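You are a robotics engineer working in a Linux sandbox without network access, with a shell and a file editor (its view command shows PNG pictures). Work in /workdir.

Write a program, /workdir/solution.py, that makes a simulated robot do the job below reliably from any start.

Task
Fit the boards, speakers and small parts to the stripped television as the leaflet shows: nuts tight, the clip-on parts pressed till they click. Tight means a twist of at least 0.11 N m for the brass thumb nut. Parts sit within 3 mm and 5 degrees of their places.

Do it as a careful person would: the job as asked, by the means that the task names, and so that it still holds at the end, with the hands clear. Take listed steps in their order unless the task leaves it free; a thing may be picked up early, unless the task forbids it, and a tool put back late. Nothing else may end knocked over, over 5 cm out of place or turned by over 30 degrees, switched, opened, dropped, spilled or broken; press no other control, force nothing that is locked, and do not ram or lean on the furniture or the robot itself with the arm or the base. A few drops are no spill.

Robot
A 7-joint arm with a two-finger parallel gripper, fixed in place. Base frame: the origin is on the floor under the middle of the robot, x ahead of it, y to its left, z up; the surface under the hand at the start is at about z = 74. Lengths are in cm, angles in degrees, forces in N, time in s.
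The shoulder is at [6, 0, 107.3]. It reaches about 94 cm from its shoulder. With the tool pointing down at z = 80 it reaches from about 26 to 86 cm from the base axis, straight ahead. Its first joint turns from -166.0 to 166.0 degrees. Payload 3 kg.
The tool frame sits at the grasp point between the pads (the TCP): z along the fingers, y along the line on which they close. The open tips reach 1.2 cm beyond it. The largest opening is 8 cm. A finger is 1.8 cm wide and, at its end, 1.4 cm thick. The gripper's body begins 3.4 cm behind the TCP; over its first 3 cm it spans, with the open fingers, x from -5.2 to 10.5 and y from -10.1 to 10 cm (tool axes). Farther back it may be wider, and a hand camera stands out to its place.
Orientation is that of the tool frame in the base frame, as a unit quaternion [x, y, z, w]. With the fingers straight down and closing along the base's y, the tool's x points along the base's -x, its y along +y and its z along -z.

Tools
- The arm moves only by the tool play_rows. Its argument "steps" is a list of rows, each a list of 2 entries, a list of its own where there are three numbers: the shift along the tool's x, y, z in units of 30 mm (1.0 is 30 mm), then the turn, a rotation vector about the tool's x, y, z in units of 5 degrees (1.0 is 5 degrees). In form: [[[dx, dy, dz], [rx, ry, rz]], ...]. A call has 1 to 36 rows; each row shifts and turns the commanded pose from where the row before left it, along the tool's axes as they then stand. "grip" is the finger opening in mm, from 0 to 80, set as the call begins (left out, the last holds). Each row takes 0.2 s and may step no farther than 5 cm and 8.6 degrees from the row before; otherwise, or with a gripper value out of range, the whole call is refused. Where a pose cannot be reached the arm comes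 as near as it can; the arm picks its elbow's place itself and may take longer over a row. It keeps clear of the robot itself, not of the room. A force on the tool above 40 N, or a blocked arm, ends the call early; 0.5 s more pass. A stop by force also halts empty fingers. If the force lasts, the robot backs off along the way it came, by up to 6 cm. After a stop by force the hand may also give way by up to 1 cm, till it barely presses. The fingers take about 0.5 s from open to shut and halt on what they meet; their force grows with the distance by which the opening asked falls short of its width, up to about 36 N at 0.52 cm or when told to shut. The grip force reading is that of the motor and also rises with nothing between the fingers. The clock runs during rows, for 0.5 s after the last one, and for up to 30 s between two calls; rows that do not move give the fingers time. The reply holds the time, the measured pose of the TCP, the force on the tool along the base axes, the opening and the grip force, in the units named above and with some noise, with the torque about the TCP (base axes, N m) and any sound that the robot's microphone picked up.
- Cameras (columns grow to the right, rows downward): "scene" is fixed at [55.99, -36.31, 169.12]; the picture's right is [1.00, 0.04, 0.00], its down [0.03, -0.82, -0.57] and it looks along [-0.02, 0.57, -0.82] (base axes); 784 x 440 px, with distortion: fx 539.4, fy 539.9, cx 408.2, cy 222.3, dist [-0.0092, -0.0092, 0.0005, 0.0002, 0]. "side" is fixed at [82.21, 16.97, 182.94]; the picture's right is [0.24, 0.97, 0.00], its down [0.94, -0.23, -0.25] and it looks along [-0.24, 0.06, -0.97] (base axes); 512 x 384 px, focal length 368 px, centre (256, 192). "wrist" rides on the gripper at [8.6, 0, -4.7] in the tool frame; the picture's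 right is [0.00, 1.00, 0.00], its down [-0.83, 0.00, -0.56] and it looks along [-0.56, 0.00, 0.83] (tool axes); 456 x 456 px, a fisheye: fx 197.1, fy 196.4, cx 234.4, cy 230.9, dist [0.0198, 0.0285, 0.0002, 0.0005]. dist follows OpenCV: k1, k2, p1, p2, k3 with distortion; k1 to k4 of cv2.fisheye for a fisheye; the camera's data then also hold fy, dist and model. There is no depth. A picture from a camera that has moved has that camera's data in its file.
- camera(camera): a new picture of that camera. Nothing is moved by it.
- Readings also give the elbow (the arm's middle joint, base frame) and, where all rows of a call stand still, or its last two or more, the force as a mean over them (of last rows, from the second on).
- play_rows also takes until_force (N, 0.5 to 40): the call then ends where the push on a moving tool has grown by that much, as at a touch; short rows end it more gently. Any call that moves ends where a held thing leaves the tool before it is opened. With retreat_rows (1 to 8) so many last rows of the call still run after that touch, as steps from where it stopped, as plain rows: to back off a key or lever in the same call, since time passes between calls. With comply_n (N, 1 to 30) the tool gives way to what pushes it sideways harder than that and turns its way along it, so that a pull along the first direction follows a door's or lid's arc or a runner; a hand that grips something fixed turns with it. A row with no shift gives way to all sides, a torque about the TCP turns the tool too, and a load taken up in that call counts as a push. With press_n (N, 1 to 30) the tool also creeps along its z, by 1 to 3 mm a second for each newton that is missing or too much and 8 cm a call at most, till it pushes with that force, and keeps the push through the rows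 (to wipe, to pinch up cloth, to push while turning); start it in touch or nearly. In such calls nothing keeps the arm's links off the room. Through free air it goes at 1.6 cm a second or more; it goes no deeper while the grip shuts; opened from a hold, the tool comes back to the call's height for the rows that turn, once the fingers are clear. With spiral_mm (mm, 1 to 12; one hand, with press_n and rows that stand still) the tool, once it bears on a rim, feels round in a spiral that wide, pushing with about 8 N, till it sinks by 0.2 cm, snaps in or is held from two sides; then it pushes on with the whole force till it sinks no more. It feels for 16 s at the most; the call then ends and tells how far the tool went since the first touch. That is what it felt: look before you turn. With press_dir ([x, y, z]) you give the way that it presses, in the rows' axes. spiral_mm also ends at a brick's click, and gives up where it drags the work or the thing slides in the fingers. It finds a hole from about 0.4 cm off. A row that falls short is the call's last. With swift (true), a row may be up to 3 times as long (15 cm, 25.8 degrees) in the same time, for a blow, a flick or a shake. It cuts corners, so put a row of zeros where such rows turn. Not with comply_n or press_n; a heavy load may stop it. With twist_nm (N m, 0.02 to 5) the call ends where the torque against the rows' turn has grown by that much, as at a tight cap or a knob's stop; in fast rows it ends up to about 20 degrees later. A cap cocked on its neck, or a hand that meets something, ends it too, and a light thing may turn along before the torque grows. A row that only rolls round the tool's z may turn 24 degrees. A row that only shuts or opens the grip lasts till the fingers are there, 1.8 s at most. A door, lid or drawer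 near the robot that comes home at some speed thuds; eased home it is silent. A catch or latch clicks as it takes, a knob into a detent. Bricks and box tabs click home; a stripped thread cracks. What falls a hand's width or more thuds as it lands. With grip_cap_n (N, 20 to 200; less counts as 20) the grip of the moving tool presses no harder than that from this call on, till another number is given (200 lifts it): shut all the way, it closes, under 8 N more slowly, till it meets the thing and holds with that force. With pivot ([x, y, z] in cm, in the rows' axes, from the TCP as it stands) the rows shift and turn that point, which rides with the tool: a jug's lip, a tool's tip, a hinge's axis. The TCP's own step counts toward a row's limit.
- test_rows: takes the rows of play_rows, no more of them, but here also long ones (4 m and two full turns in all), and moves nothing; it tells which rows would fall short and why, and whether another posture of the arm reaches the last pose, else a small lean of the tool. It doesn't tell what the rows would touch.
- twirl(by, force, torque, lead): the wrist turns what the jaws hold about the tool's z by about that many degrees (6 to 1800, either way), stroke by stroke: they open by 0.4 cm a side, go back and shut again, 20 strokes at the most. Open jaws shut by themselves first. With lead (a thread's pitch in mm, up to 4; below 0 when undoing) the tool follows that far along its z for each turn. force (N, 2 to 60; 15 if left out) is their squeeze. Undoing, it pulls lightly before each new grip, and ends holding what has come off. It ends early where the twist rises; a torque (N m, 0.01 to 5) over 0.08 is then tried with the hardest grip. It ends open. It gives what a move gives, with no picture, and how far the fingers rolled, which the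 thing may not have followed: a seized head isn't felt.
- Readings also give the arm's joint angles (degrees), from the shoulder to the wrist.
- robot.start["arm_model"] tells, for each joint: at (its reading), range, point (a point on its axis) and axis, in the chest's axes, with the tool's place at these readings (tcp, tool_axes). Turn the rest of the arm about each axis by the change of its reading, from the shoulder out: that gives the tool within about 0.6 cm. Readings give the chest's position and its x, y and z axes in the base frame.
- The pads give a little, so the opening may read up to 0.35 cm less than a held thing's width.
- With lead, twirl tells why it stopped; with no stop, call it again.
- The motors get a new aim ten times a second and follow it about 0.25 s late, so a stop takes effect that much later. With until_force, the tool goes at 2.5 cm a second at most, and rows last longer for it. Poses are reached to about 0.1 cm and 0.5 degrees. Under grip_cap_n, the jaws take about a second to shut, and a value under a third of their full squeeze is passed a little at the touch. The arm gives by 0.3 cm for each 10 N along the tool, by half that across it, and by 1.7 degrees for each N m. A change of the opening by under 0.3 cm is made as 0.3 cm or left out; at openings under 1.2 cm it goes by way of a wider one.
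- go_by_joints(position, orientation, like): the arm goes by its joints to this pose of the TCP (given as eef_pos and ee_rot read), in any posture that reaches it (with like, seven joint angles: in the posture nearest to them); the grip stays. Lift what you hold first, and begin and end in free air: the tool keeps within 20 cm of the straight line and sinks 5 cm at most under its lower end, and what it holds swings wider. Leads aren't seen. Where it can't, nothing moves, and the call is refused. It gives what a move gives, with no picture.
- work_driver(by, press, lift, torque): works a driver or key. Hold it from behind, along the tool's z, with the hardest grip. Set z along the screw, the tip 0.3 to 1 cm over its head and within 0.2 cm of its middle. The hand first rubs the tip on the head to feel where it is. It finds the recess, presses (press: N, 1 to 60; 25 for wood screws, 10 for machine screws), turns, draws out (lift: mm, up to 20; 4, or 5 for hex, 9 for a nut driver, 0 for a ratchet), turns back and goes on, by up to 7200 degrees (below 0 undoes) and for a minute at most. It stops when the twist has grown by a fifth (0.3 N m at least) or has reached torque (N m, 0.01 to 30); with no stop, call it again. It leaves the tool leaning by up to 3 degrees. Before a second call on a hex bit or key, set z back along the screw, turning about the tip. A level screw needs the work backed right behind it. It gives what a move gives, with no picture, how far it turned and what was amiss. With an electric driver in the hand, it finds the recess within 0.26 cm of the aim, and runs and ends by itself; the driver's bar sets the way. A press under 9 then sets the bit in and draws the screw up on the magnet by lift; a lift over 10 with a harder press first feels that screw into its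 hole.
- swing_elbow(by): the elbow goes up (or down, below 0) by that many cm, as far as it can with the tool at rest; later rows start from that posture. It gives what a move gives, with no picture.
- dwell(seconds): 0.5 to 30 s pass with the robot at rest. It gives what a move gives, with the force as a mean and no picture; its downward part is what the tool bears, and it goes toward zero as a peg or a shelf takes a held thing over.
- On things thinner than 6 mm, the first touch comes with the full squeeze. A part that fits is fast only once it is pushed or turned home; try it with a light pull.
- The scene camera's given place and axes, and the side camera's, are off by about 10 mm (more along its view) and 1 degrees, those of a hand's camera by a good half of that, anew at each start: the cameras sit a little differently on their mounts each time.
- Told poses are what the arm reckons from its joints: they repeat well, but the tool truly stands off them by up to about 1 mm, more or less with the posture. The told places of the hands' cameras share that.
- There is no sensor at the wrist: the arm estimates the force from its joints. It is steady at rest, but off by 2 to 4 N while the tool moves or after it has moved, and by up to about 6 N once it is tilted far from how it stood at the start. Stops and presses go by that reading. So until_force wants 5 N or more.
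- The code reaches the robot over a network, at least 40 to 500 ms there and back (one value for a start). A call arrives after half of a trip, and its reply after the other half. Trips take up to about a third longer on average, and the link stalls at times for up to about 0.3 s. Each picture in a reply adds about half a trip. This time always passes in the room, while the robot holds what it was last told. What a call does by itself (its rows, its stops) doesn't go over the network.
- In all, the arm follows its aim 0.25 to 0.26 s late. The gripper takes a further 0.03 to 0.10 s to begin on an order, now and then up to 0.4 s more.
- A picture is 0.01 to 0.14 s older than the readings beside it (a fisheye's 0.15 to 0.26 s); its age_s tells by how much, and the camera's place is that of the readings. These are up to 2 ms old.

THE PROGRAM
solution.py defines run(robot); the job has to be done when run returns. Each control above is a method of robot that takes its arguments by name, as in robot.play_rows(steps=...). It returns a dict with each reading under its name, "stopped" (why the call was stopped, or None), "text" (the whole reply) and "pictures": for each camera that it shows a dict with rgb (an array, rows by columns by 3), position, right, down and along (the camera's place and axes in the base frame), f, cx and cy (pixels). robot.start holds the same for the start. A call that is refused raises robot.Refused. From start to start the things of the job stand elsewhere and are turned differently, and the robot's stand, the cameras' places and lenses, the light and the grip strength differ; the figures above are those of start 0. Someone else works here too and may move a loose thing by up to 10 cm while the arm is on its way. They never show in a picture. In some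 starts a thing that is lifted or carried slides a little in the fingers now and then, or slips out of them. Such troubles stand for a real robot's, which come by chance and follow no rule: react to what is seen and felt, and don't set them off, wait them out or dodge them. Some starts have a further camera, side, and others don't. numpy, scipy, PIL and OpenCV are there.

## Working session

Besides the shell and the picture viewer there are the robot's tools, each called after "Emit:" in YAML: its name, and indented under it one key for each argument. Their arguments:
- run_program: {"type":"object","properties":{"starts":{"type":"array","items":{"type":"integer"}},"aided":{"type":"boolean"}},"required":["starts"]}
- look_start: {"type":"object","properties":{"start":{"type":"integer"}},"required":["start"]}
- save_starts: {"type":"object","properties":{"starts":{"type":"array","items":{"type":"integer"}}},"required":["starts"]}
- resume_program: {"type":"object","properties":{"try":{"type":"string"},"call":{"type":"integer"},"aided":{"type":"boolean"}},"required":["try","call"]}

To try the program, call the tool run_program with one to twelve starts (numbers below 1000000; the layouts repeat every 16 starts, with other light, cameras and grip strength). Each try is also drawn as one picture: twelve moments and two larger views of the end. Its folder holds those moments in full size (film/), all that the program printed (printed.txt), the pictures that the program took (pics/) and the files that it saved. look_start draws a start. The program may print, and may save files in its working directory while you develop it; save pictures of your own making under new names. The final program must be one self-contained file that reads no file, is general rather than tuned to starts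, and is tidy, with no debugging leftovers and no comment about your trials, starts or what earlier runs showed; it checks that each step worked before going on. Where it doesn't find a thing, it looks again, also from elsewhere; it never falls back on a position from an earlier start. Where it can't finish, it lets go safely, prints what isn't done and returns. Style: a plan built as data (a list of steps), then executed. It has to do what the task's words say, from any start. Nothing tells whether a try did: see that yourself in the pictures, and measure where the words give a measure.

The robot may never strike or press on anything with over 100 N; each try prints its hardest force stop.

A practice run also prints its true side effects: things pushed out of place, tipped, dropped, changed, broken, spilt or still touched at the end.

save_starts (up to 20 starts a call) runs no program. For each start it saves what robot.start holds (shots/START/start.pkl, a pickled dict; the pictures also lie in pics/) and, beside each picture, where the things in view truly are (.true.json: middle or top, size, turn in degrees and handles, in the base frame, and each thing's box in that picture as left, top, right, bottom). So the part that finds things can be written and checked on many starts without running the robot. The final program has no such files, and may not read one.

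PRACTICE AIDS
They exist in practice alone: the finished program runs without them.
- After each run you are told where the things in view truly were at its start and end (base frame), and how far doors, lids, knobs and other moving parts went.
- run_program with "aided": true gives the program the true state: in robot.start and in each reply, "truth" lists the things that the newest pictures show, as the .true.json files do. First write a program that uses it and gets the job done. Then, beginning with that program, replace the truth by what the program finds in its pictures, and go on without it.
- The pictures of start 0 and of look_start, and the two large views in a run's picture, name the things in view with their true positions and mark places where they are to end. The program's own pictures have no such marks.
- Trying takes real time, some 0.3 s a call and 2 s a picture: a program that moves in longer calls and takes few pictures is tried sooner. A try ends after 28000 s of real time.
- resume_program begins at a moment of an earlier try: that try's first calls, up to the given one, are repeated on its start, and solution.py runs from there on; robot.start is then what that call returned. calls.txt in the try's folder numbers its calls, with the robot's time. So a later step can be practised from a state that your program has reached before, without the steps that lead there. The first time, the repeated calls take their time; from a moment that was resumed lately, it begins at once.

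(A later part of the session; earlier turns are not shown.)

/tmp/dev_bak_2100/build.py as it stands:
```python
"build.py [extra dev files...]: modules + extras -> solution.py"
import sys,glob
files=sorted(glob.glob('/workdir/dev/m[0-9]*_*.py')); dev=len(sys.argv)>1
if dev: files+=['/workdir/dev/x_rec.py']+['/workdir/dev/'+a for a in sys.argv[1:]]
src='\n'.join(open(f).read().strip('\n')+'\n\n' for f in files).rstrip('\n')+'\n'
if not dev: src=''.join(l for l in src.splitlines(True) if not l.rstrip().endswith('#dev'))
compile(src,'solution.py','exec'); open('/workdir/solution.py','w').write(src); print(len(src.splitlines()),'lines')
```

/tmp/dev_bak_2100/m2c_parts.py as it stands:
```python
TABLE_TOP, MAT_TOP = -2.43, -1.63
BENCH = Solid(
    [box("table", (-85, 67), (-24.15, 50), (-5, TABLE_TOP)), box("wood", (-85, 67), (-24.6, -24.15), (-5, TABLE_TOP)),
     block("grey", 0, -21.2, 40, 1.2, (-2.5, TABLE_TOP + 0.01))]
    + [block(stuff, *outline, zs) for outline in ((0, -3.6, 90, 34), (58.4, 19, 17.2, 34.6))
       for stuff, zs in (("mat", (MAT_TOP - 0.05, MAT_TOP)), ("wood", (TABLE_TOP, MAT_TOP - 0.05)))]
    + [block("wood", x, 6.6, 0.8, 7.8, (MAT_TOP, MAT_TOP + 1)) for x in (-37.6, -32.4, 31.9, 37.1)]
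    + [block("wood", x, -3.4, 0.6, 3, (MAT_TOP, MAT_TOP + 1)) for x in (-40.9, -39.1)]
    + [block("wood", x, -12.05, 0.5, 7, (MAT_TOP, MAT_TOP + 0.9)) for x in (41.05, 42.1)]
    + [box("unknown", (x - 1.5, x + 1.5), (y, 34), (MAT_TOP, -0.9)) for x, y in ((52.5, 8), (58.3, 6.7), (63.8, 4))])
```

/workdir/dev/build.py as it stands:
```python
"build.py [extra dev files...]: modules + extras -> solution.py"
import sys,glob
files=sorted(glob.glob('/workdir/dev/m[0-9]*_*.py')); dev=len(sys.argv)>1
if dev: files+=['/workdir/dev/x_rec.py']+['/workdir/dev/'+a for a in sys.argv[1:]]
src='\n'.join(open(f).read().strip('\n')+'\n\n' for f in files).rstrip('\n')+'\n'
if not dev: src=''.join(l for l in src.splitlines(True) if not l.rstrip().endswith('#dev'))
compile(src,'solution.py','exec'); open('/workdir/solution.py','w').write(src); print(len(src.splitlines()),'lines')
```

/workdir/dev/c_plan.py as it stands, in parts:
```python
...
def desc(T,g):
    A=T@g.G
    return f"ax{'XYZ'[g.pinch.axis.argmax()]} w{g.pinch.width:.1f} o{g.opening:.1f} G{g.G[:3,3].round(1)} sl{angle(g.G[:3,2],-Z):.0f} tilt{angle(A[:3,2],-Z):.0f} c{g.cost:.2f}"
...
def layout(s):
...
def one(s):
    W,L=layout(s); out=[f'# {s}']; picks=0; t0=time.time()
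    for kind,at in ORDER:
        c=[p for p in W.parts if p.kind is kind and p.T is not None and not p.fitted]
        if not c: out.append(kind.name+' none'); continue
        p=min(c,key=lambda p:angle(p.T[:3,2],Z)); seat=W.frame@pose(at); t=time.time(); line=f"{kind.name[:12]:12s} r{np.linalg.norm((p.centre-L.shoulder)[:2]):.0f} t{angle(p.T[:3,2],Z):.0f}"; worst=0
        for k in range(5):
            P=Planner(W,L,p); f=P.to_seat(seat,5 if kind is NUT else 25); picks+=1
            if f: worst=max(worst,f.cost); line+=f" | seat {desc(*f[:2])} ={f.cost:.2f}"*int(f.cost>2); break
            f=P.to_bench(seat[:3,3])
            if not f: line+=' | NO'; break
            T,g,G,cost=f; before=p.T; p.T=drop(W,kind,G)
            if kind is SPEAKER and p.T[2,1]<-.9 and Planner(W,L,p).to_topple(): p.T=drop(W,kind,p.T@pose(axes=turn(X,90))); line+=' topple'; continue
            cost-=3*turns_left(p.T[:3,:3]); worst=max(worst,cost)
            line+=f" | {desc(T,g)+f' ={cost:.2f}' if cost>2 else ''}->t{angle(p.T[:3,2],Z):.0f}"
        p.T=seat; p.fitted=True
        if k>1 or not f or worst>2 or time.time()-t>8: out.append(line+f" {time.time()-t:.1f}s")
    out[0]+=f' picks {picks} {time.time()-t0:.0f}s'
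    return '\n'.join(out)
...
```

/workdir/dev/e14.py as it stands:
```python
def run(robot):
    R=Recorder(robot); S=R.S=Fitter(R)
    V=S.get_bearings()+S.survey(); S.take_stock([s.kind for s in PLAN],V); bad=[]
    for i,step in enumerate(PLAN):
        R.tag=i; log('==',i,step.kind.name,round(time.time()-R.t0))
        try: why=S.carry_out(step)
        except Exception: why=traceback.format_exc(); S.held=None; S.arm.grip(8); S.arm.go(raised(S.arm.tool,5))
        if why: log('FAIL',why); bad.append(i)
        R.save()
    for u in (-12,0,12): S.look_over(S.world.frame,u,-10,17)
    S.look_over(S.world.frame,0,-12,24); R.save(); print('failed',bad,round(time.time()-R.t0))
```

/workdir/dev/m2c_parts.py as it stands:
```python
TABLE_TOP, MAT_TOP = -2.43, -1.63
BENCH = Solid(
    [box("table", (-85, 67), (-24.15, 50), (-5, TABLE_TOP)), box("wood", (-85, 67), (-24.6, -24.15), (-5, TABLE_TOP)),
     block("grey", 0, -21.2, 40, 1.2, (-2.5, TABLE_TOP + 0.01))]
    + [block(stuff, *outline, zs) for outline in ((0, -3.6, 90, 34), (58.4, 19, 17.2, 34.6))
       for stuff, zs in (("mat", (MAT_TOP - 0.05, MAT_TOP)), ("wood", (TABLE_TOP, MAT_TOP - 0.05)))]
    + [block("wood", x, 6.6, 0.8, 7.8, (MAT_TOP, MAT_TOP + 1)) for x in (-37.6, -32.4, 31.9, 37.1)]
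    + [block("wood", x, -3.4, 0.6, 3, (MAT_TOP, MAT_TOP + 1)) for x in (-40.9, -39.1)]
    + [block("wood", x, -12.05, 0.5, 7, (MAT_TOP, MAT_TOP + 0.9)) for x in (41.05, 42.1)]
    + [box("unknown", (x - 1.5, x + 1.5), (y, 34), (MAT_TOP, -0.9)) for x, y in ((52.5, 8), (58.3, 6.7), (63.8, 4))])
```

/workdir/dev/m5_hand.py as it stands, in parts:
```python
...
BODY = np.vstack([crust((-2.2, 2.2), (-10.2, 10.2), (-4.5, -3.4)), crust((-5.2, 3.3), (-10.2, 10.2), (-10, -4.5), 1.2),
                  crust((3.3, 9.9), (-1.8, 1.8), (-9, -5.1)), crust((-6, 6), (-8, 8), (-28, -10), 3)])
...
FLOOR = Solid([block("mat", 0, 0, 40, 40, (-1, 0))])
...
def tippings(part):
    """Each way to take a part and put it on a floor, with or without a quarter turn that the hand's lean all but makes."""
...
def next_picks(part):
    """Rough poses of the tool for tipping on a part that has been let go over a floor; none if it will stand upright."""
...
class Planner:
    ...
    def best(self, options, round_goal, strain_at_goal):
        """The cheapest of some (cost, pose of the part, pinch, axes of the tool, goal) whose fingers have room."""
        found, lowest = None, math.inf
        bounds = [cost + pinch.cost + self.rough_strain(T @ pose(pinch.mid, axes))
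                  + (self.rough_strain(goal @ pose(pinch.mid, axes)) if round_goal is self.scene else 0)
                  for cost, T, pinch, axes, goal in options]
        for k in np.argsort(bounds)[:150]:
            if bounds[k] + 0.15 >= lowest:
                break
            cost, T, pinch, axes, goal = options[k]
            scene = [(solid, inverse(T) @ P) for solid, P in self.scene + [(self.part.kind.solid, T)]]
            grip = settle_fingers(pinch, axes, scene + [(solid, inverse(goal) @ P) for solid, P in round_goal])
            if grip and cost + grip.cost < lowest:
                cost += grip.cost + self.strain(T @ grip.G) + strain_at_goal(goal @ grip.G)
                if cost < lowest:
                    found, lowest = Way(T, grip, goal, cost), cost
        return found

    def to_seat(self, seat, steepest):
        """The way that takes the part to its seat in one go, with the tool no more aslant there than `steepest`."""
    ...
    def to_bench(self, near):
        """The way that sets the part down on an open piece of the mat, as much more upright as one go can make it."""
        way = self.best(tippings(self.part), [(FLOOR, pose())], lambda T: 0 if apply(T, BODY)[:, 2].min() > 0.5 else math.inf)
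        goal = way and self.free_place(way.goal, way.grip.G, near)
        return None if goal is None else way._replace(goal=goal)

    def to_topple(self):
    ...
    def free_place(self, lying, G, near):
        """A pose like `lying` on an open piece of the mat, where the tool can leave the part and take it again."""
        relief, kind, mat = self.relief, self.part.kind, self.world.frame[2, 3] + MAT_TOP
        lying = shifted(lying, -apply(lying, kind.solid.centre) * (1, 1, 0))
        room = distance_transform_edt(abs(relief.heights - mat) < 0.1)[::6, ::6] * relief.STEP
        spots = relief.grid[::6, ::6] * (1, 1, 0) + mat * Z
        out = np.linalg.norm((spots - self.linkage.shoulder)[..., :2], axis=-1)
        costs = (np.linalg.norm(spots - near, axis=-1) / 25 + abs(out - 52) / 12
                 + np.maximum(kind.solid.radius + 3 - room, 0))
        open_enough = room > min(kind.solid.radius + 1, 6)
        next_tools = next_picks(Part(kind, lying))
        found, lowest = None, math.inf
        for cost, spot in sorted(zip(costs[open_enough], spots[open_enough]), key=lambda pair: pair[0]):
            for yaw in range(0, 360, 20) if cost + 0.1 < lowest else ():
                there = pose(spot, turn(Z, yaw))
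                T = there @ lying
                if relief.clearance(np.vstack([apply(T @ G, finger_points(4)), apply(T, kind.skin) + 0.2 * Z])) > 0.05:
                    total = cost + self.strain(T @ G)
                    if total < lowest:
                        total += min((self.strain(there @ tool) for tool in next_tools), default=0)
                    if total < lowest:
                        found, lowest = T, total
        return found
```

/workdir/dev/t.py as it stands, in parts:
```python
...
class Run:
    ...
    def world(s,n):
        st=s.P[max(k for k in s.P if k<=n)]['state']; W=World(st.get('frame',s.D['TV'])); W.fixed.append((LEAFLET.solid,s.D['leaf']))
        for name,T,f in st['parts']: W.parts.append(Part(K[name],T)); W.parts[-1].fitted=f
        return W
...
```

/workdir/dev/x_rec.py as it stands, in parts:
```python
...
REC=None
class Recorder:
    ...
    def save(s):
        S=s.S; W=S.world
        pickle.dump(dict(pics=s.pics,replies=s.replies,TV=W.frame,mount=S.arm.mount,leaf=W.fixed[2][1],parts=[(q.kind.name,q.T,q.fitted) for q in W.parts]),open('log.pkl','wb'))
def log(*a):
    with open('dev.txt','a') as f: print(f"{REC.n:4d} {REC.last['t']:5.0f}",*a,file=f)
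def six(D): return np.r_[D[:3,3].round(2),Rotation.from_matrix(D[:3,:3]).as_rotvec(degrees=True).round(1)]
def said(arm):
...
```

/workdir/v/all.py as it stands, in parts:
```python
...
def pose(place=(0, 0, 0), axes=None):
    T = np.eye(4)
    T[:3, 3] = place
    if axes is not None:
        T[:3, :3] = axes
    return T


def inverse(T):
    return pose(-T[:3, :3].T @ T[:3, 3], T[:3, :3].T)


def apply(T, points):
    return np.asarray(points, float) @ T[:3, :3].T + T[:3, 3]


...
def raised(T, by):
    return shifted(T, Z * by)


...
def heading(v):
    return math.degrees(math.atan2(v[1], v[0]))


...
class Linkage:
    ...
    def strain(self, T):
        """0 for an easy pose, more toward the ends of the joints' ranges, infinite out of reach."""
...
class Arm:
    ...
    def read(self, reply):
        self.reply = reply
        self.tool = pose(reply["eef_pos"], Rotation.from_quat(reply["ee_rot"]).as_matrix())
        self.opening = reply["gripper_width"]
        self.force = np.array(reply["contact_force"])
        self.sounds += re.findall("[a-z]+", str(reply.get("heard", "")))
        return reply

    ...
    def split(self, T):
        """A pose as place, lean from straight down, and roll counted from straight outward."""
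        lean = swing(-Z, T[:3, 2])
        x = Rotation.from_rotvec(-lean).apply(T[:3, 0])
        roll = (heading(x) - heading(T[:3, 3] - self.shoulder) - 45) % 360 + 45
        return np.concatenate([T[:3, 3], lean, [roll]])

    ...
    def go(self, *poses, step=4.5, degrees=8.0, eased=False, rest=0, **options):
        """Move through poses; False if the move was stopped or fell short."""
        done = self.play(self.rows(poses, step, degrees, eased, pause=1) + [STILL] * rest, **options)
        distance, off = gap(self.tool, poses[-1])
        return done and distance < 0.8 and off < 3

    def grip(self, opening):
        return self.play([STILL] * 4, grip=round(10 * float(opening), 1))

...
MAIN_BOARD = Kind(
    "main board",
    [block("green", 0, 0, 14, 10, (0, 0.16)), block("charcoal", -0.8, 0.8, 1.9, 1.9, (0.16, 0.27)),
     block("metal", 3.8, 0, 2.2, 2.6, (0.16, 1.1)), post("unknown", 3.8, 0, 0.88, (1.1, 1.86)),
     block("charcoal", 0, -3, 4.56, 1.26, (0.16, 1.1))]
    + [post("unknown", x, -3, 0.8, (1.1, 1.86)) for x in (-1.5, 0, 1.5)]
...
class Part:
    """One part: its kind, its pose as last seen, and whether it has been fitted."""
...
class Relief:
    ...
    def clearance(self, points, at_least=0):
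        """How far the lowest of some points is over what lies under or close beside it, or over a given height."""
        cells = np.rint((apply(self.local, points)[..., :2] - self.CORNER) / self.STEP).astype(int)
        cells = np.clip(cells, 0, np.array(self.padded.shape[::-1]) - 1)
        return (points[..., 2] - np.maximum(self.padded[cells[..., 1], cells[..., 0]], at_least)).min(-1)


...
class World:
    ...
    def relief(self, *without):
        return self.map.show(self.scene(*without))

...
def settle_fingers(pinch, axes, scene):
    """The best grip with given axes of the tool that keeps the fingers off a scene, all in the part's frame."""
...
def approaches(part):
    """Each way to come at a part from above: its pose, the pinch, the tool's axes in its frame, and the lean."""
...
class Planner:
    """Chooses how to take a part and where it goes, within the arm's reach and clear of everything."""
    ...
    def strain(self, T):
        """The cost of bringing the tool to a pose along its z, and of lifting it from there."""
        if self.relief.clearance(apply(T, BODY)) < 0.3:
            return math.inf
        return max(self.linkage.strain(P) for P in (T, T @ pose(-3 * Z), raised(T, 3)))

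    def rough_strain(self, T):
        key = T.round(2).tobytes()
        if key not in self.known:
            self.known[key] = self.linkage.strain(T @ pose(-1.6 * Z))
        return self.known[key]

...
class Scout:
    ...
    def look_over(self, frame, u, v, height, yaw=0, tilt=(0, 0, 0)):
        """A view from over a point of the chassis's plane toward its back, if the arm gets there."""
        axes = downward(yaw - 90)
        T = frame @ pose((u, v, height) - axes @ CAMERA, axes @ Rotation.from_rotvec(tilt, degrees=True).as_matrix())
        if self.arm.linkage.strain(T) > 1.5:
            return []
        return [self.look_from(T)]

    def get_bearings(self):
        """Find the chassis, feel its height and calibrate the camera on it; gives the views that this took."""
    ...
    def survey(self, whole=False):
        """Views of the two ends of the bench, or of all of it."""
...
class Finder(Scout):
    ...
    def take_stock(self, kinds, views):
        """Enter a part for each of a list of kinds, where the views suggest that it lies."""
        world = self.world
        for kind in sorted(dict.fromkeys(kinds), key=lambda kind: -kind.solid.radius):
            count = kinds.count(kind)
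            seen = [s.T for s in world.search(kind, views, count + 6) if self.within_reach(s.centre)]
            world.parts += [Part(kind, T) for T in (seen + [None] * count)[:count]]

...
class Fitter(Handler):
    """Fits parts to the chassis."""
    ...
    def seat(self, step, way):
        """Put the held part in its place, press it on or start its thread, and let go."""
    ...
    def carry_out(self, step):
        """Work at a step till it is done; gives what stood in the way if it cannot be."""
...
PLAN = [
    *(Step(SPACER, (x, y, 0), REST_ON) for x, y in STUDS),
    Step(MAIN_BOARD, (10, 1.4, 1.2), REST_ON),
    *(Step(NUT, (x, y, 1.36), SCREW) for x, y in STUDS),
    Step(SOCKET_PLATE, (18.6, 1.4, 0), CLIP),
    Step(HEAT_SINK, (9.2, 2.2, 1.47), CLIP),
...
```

```bash
cd /workdir/dev; export OMP_NUM_THREADS=1 OPENBLAS_NUM_THREADS=1
python - <<'E'
import re
p='m5_hand.py'; s=open(p).read()
s=s.replace('''        for k in np.argsort(bounds)[:150]:
            if bounds[k] + 0.15 >= lowest:
                break
''','''        for tried, k in enumerate(np.argsort(bounds)):
            if bounds[k] + 0.15 >= lowest or (found and tried > 300):
                break
''')
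s=s.replace('''        way = self.best(tippings(self.part), [(FLOOR, pose())], lambda T: 0 if apply(T, BODY)[:, 2].min() > 0.5 else math.inf)
        goal = way and self.free_place(way.goal, way.grip.G, near)
        return None if goal is None else way._replace(goal=goal)
''','''        options = tippings(self.part)
        for _ in range(3):
            way = self.best(options, [(FLOOR, pose())], lambda T: 0 if apply(T, BODY)[:, 2].min() > 0.5 else math.inf)
            if not way:
                break
            goal = self.free_place(way.goal, way.grip.G, near)
            if goal is not None:
                return way._replace(goal=goal)
            options = [option for option in options if not np.allclose(option[-1][2], way.goal[2], atol=0.01)]
        return None
''')
open(p,'w').write(s)
p='c_plan.py'; s=open(p).read()
s=s.replace("""            if not f: line+=' | NO'; break
""","""            if not f:
                f=P.to_seat(seat,40); line+=f" | steep {desc(*f[:2])} ={f.cost:.2f}" if f else ' | NO'; break
""")
open(p,'w').write(s)
E
time python c_plan.py 4 8 10
```

```text
# 4 picks 29 11s
nylon spacer r46 t87 | axY w1.2 o1.7 G[1.  0.  0.8] sl49 tilt38 c1.04 =2.55->t0 1.8s
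nylon spacer r44 t93 | axY w1.2 o1.7 G[1.1 0.  1.3] sl49 tilt44 c1.20 =2.21->t0 1.1s
main board   r87 t5 | NO 0.2s
thumb nut    r46 t92 | ->t90 | ->t0 2.2s
cable saddle r58 t94 | axX w2.2 o2.7 G[ 0.  -1.2  1. ] sl57 tilt37 c1.56 =2.85->t0 0.7s
key block    r60 t169 | ->t90 | ->t0 2.9s
# 8 picks 29 21s
nylon spacer r31 t85 | axY w1.2 o1.7 G[1.2 0.  0.2] sl68 tilt17 c1.64 =2.34->t90 | ->t0 3.5s
thumb nut    r28 t83 | ->t90 | ->t0 2.5s
thumb nut    r28 t180 | axY w1.6 o2.1 G[-0.5  0.  -0.2] sl139 tilt41 c1.56 =2.57->t90 | ->t0 8.0s
mains inlet  r55 t93 | axX w2.8 o3.3 G[0.  1.4 1.5] sl68 tilt25 c0.76 =2.32->t0 1.4s
cable saddle r69 t91 | axX w2.2 o3.0 G[0.  1.2 1.3] sl68 tilt23 c0.81 =2.21->t0 1.0s
# 10 picks 24 12s
thumb nut    r27 t180 | axY w1.6 o2.1 G[-0.5  0.  -0.2] sl139 tilt41 c1.56 =2.57->t90 | ->t0 6.4s
cable saddle r57 t89 | axX w2.2 o3.0 G[ 0.  -1.3  1.8] sl57 tilt32 c1.35 =2.05->t0 1.3s
real	0m30.509s
user	0m48.979s
sys	0m0.586s
```

```bash
cd /workdir/dev; export OMP_NUM_THREADS=1 OPENBLAS_NUM_THREADS=1; ls ../shots/4/pics
cat > /tmp/q.py <<'E'
src=open('/workdir/dev/c_plan.py').read().split("if __name__")[0]; exec(src)
np.set_printoptions(precision=2,suppress=True)
W,L=layout(4); p=[p for p in W.parts if p.kind is MAIN_BOARD][0]
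print(W.frame[:3,3],heading(W.frame[:3,0]),p.T, L.shoulder)
for q in W.parts: print(q.kind.name, apply(inverse(W.frame),q.centre).round(1), round(np.linalg.norm((q.centre-L.shoulder)[:2])))
P=Planner(W,L,p); seat=W.frame@pose((10,1.4,1.2))
for T,pinch,axes,lean in approaches(p):
    A=T@pose(pinch.mid,axes); B=seat@pose(pinch.mid,axes)
    s=P.rough_strain(A)
    if s<9:
        scene=[(solid,inverse(T)@Q) for solid,Q in P.scene+[(p.kind.solid,T)]]
        g=settle_fingers(pinch,axes,scene); g2=settle_fingers(pinch,axes,scene+[(solid,inverse(seat)@Q) for solid,Q in P.scene])
        print(pinch.axis,pinch.mid,lean,round(s,2),round(P.rough_strain(B),2),g and (round(g.cost,2),round(P.strain(T@g.G),2)),g2 and (round(g2.cost,2),P.strain(seat@g2.G),P.relief.clearance(apply(seat@g2.G,BODY))))
E
python /tmp/q.py
```

```text
000_scene.json
000_scene.png
000_scene.true.json
000_side.json
000_side.png
000_side.true.json
000_wrist.json
000_wrist.png
000_wrist.true.json
[51.26 48.33 76.42] -45.05617730945263 [[ 0.84 -0.54  0.08 88.32]
 [ 0.54  0.84 -0.01 28.81]
 [-0.06  0.05  1.   75.37]
 [ 0.    0.    0.    1.  ]] [  5.99   0.01 107.32]
socket plate [ 41.7 -12.3   0. ] 67
key block [-38.  -21.8  -1.1] 60
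cable saddle [-31.2 -18.6  -1. ] 58
cable saddle [25.2 -3.7 -0.9] 67
nylon spacer [-14.1 -18.9  -1. ] 50
nylon spacer [ -1.5 -22.3  -1.8] 44
nylon spacer [-10.4 -21.5  -1.8] 46
nylon spacer [  0.8 -16.4  -1. ] 50
main board [40.1 12.5 -0.1] 87
timing board [-40.1  -3.3  -0.1] 76
thumb nut [  6.2 -19.6  -0.9] 47
thumb nut [ 18.7 -16.8  -0.9] 52
thumb nut [ 15.6 -21.7  -1.7] 46
thumb nut [ 10.5 -22.6  -1.7] 44
heat sink [30.5 -6.5 -0.8] 66
supply board [-34.    7.    0.7] 82
tin shield [-29.6  -3.8  -0.6] 70
speaker [-43.1 -13.   -0.4] 70
speaker [ 26.8 -22.   -0.9] 51
mains inlet [-38.6  -8.6  -0.7] 71
[0. 1. 0.] [ 0.   -3.    0.63] -33 1.24 inf (np.float64(1.12), np.float64(1.3)) (np.float64(1.12), inf, np.float64(1.5932920436229239))
[0. 1. 0.] [ 0.   -3.    0.63] -38 0.81 inf (np.float64(1.22), np.float64(0.69)) (np.float64(1.22), inf, np.float64(0.6404866961660076))
```

View /workdir/shots/4/pics/000_scene.png

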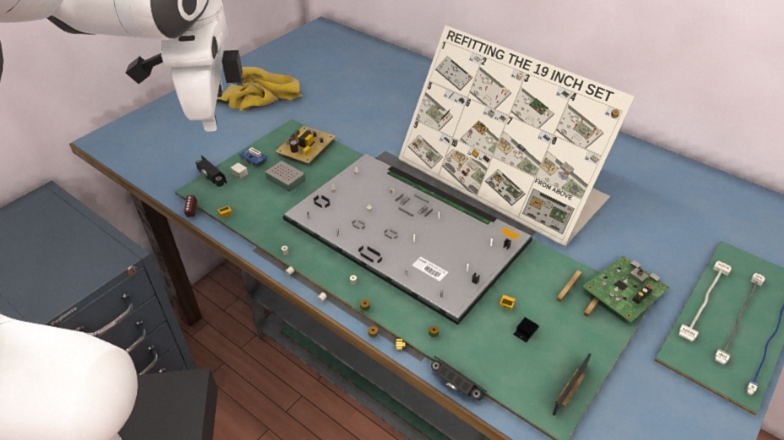

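```bash
cd /workdir/dev; export OMP_NUM_THREADS=1 OPENBLAS_NUM_THREADS=1
python - <<'E'
p='m5_hand.py'; s=open(p).read()
old=s[s.index("        out = np.linalg.norm((spots - self.linkage"):s.index("            for yaw in range(0, 360, 20) if cost")]
new='''        open_enough = room > min(kind.solid.radius + 1, 6)
        spots, room = spots[open_enough], room[open_enough]
        if kind.solid.radius > 6:
            spots, room = np.vstack([spots, apply(self.world.frame, ON_RAILS)]), np.append(room, [9] * len(ON_RAILS))
        out = np.linalg.norm((spots - self.linkage.shoulder)[:, :2], axis=-1)
        costs = (np.linalg.norm(spots - near, axis=-1) / 25 + abs(out - 52) / 12
                 + np.maximum(kind.solid.radius + 3 - room, 0))
        next_tools = next_picks(Part(kind, lying))
        found, lowest = None, math.inf
        for cost, spot in sorted(zip(costs, spots), key=lambda pair: pair[0]):
'''
s=s.replace(old,new)
s=s.replace('"""A pose like `lying` on an open piece of the mat, where','"""A pose like `lying` on the open mat or on rails, where')
open(p,'w').write(s)
p='m2c_parts.py'; s=open(p).read()
s=s.rstrip('\n')+'\nON_RAILS = [(x, y, MAT_TOP + 1) for x in (-35, 34.5) for y in (4.6, 6.6)]   # where a large board can lie\n'
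open(p,'w').write(s)
E
time python c_plan.py
```

```text
# 0 picks 22 5s
cable saddle r49 t86 | axX w2.2 o2.7 G[0.  1.1 1.7] sl52 tilt34 c1.40 =2.79->t0 0.9s
cable saddle none
# 1 picks 25 12s
cable saddle r66 t89 | ->t90 | ->t0 1.8s
cable saddle r77 t93 | ->t90 | ->t0 3.4s
# 2 picks 23 10s
mains inlet  r63 t93 | axX w2.8 o4.0 G[0.  1.2 1.6] sl68 tilt25 c0.05 =2.13->t0 1.2s
# 3 picks 25 10s
main board   r84 t8 | seat axY w2.6 o3.8 G[3.8 0.  1.6] sl0 tilt8 c0.67 =2.23 0.2s
cable saddle r51 t85 | ->t90 | axX w2.2 o3.0 G[ 0.  -1.1  1.7] sl40 tilt50 c1.29 =2.00->t0 2.6s
cable saddle r68 t98 | ->t90 | axX w2.2 o3.0 G[ 0.  -1.1  1.7] sl40 tilt50 c1.29 =2.06->t0 3.6s
# 4 picks 30 12s
nylon spacer r46 t87 | axY w1.2 o1.7 G[1.  0.  0.8] sl49 tilt38 c1.04 =2.55->t0 1.8s
nylon spacer r44 t93 | axY w1.2 o1.7 G[1.1 0.  1.3] sl49 tilt44 c1.20 =2.21->t0 1.2s
main board   r87 t5 | axY w1.3 o2.1 G[-0.8 -3.   1.9] sl33 tilt30 c1.12 =2.74->t0 | seat axY w2.6 o3.4 G[4.3 0.  1.7] sl12 tilt12 c1.34 =2.90 0.5s
thumb nut    r46 t92 | ->t90 | ->t0 2.3s
cable saddle r58 t94 | axX w2.2 o2.7 G[ 0.  -1.2  1. ] sl57 tilt37 c1.56 =2.85->t0 0.8s
key block    r60 t169 | ->t90 | ->t0 3.0s
# 5 picks 26 11s
nylon spacer r41 t91 | axY w1.2 o1.7 G[1.1 0.  1.2] sl49 tilt42 c1.08 =2.09->t0 0.9s
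mains inlet  r65 t90 | axX w2.8 o4.0 G[0.  1.1 1.8] sl57 tilt33 c0.05 =2.02->t0 0.8s
cable saddle r76 t93 | ->t90 | ->t0 3.1s
cable saddle r46 t93 | ->t90 | ->t0 2.2s
# 6 picks 25 6s
main board   r86 t3 | ->t0 | seat axY w2.6 o3.4 G[4.3 0.  1.7] sl12 tilt12 c1.34 =2.91 0.5s
mains inlet  r73 t85 | ->t90 | ->t0 1.4s
supply board r82 t0 | seat axY w2.7 o3.2 G[0.4 0.  2.5] sl22 tilt22 c0.44 =2.56 0.1s
cable saddle r59 t87 | axX w2.2 o3.0 G[ 0.  -1.   1.5] sl68 tilt20 c0.34 =2.87->t0 0.4s
# 7 picks 27 7s
nylon spacer r33 t90 | axY w1.2 o1.7 G[1.1 0.  1.2] sl49 tilt41 c1.08 =2.09->t0 1.1s
mains inlet  r71 t95 | ->t90 | ->t0 1.6s
cable saddle r64 t85 | axX w2.2 o3.0 G[0.  1.1 1.4] sl68 tilt17 c0.49 =2.14->t0 0.6s
key block    r62 t179 | ->t90 | ->t0 1.0s
# 8 picks 29 21s
nylon spacer r31 t85 | axY w1.2 o1.7 G[1.2 0.  0.2] sl68 tilt17 c1.64 =2.34->t90 | ->t0 3.6s
thumb nut    r28 t83 | ->t90 | ->t0 2.5s
thumb nut    r28 t180 | axY w1.6 o2.1 G[-0.5  0.  -0.2] sl139 tilt41 c1.56 =2.57->t90 | ->t0 8.1s
mains inlet  r55 t93 | axX w2.8 o3.3 G[0.  1.4 1.5] sl68 tilt25 c0.76 =2.32->t0 1.4s
cable saddle r69 t91 | axX w2.2 o3.0 G[0.  1.2 1.3] sl68 tilt23 c0.81 =2.21->t0 1.2s
# 9 picks 23 4s
mains inlet  r64 t90 | axX w2.8 o3.6 G[0.  1.8 1.6] sl68 tilt22 c1.26 =2.34->t0 1.0s
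cable saddle r54 t78 | axX w2.2 o3.0 G[0.  1.  1.6] sl68 tilt12 c0.50 =2.03->t0 0.4s
# 10 picks 24 12s
thumb nut    r27 t180 | axY w1.6 o2.1 G[-0.5  0.  -0.2] sl139 tilt41 c1.56 =2.57->t90 | ->t0 6.6s
cable saddle r57 t89 | axX w2.2 o3.0 G[ 0.  -1.3  1.8] sl57 tilt32 c1.35 =2.05->t0 1.4s
# 11 picks 24 6s
mains inlet  r72 t92 | axX w2.8 o3.3 G[0.  1.8 1.6] sl68 tilt24 c1.76 =2.84->t0 0.5s
cable saddle r44 t84 | ->t90 | ->t0 1.4s
cable saddle r68 t86 | axX w2.2 o3.0 G[ 0.  -1.   1.5] sl68 tilt18 c0.41 =2.21->t0 0.3s
# 12 picks 23 6s
cable saddle r72 t99 | ->t90 | ->t0 1.7s
# 13 picks 25 7s
thumb nut    r43 t92 | axY w1.6 o2.1 G[1.  0.  1.9] sl52 tilt40 c1.42 =2.21->t0 1.3s
cable saddle r75 t91 | ->t90 | ->t0 2.3s
# 14 picks 25 15s
nylon spacer r44 t93 | axY w1.2 o1.7 G[1.  0.  1.4] sl44 tilt43 c1.18 =2.01->t0 1.1s
mains inlet  r83 t81 | ->t90 | ->t0 7.0s
cable saddle r56 t86 | axX w2.2 o2.7 G[ 0.  -1.1  2. ] sl40 tilt47 c1.67 =2.67->t0 1.3s
cable saddle none
key block    r64 t96 | axX w4.1 o4.6 G[0.  1.3 1.1] sl68 tilt30 c0.80 =2.60->t0 0.6s
# 15 picks 23 11s
cable saddle r47 t173 | ->t90 | ->t0 3.3s
real	1m25.304s
user	2m39.017s
sys	0m1.112s
```

```bash
cd /workdir/dev; python - <<'E'
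p='x_rec.py'; s=open(p).read()
s=s.replace('''def log(*a):
    with open('dev.txt','a') as f: print(f"{REC.n:4d} {REC.last['t']:5.0f}",*a,file=f)
''','''class Abort(BaseException): pass
BUGS=[]
def log(*a):
    with open('dev.txt','a') as f: print(f"{REC.n:4d} {REC.last['t']:5.0f}",*a,file=f)
    if any('Traceback' in str(x) for x in a):
        BUGS.append(1)
        if len(BUGS)==3: raise Abort
''')
open(p,'w').write(s)
open('e14.py','w').write('''def run(robot):
    R=Recorder(robot); S=R.S=Fitter(R)
    V=S.get_bearings()+S.survey(); S.take_stock([s.kind for s in PLAN],V); bad=[]
    try:
        for i,step in enumerate(PLAN):
            R.tag=i; log('==',i,step.kind.name,round(time.time()-R.t0))
            try: why=S.carry_out(step)
            except Exception: why=traceback.format_exc(); S.held=None; S.arm.grip(8); S.arm.go(raised(S.arm.tool,5))
            if why: log('FAIL',why); bad.append(i)
            R.save()
            if len(bad)>=3 or (why and i<5): break
    except Abort: R.save(); print('aborted',i); return
    for u in (-12,0,12): S.look_over(S.world.frame,u,-10,17)
    S.look_over(S.world.frame,0,-12,24); R.save(); print('failed',bad,round(time.time()-R.t0))
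''')
E
python build.py e14.py
```

```text
1983 lines
```

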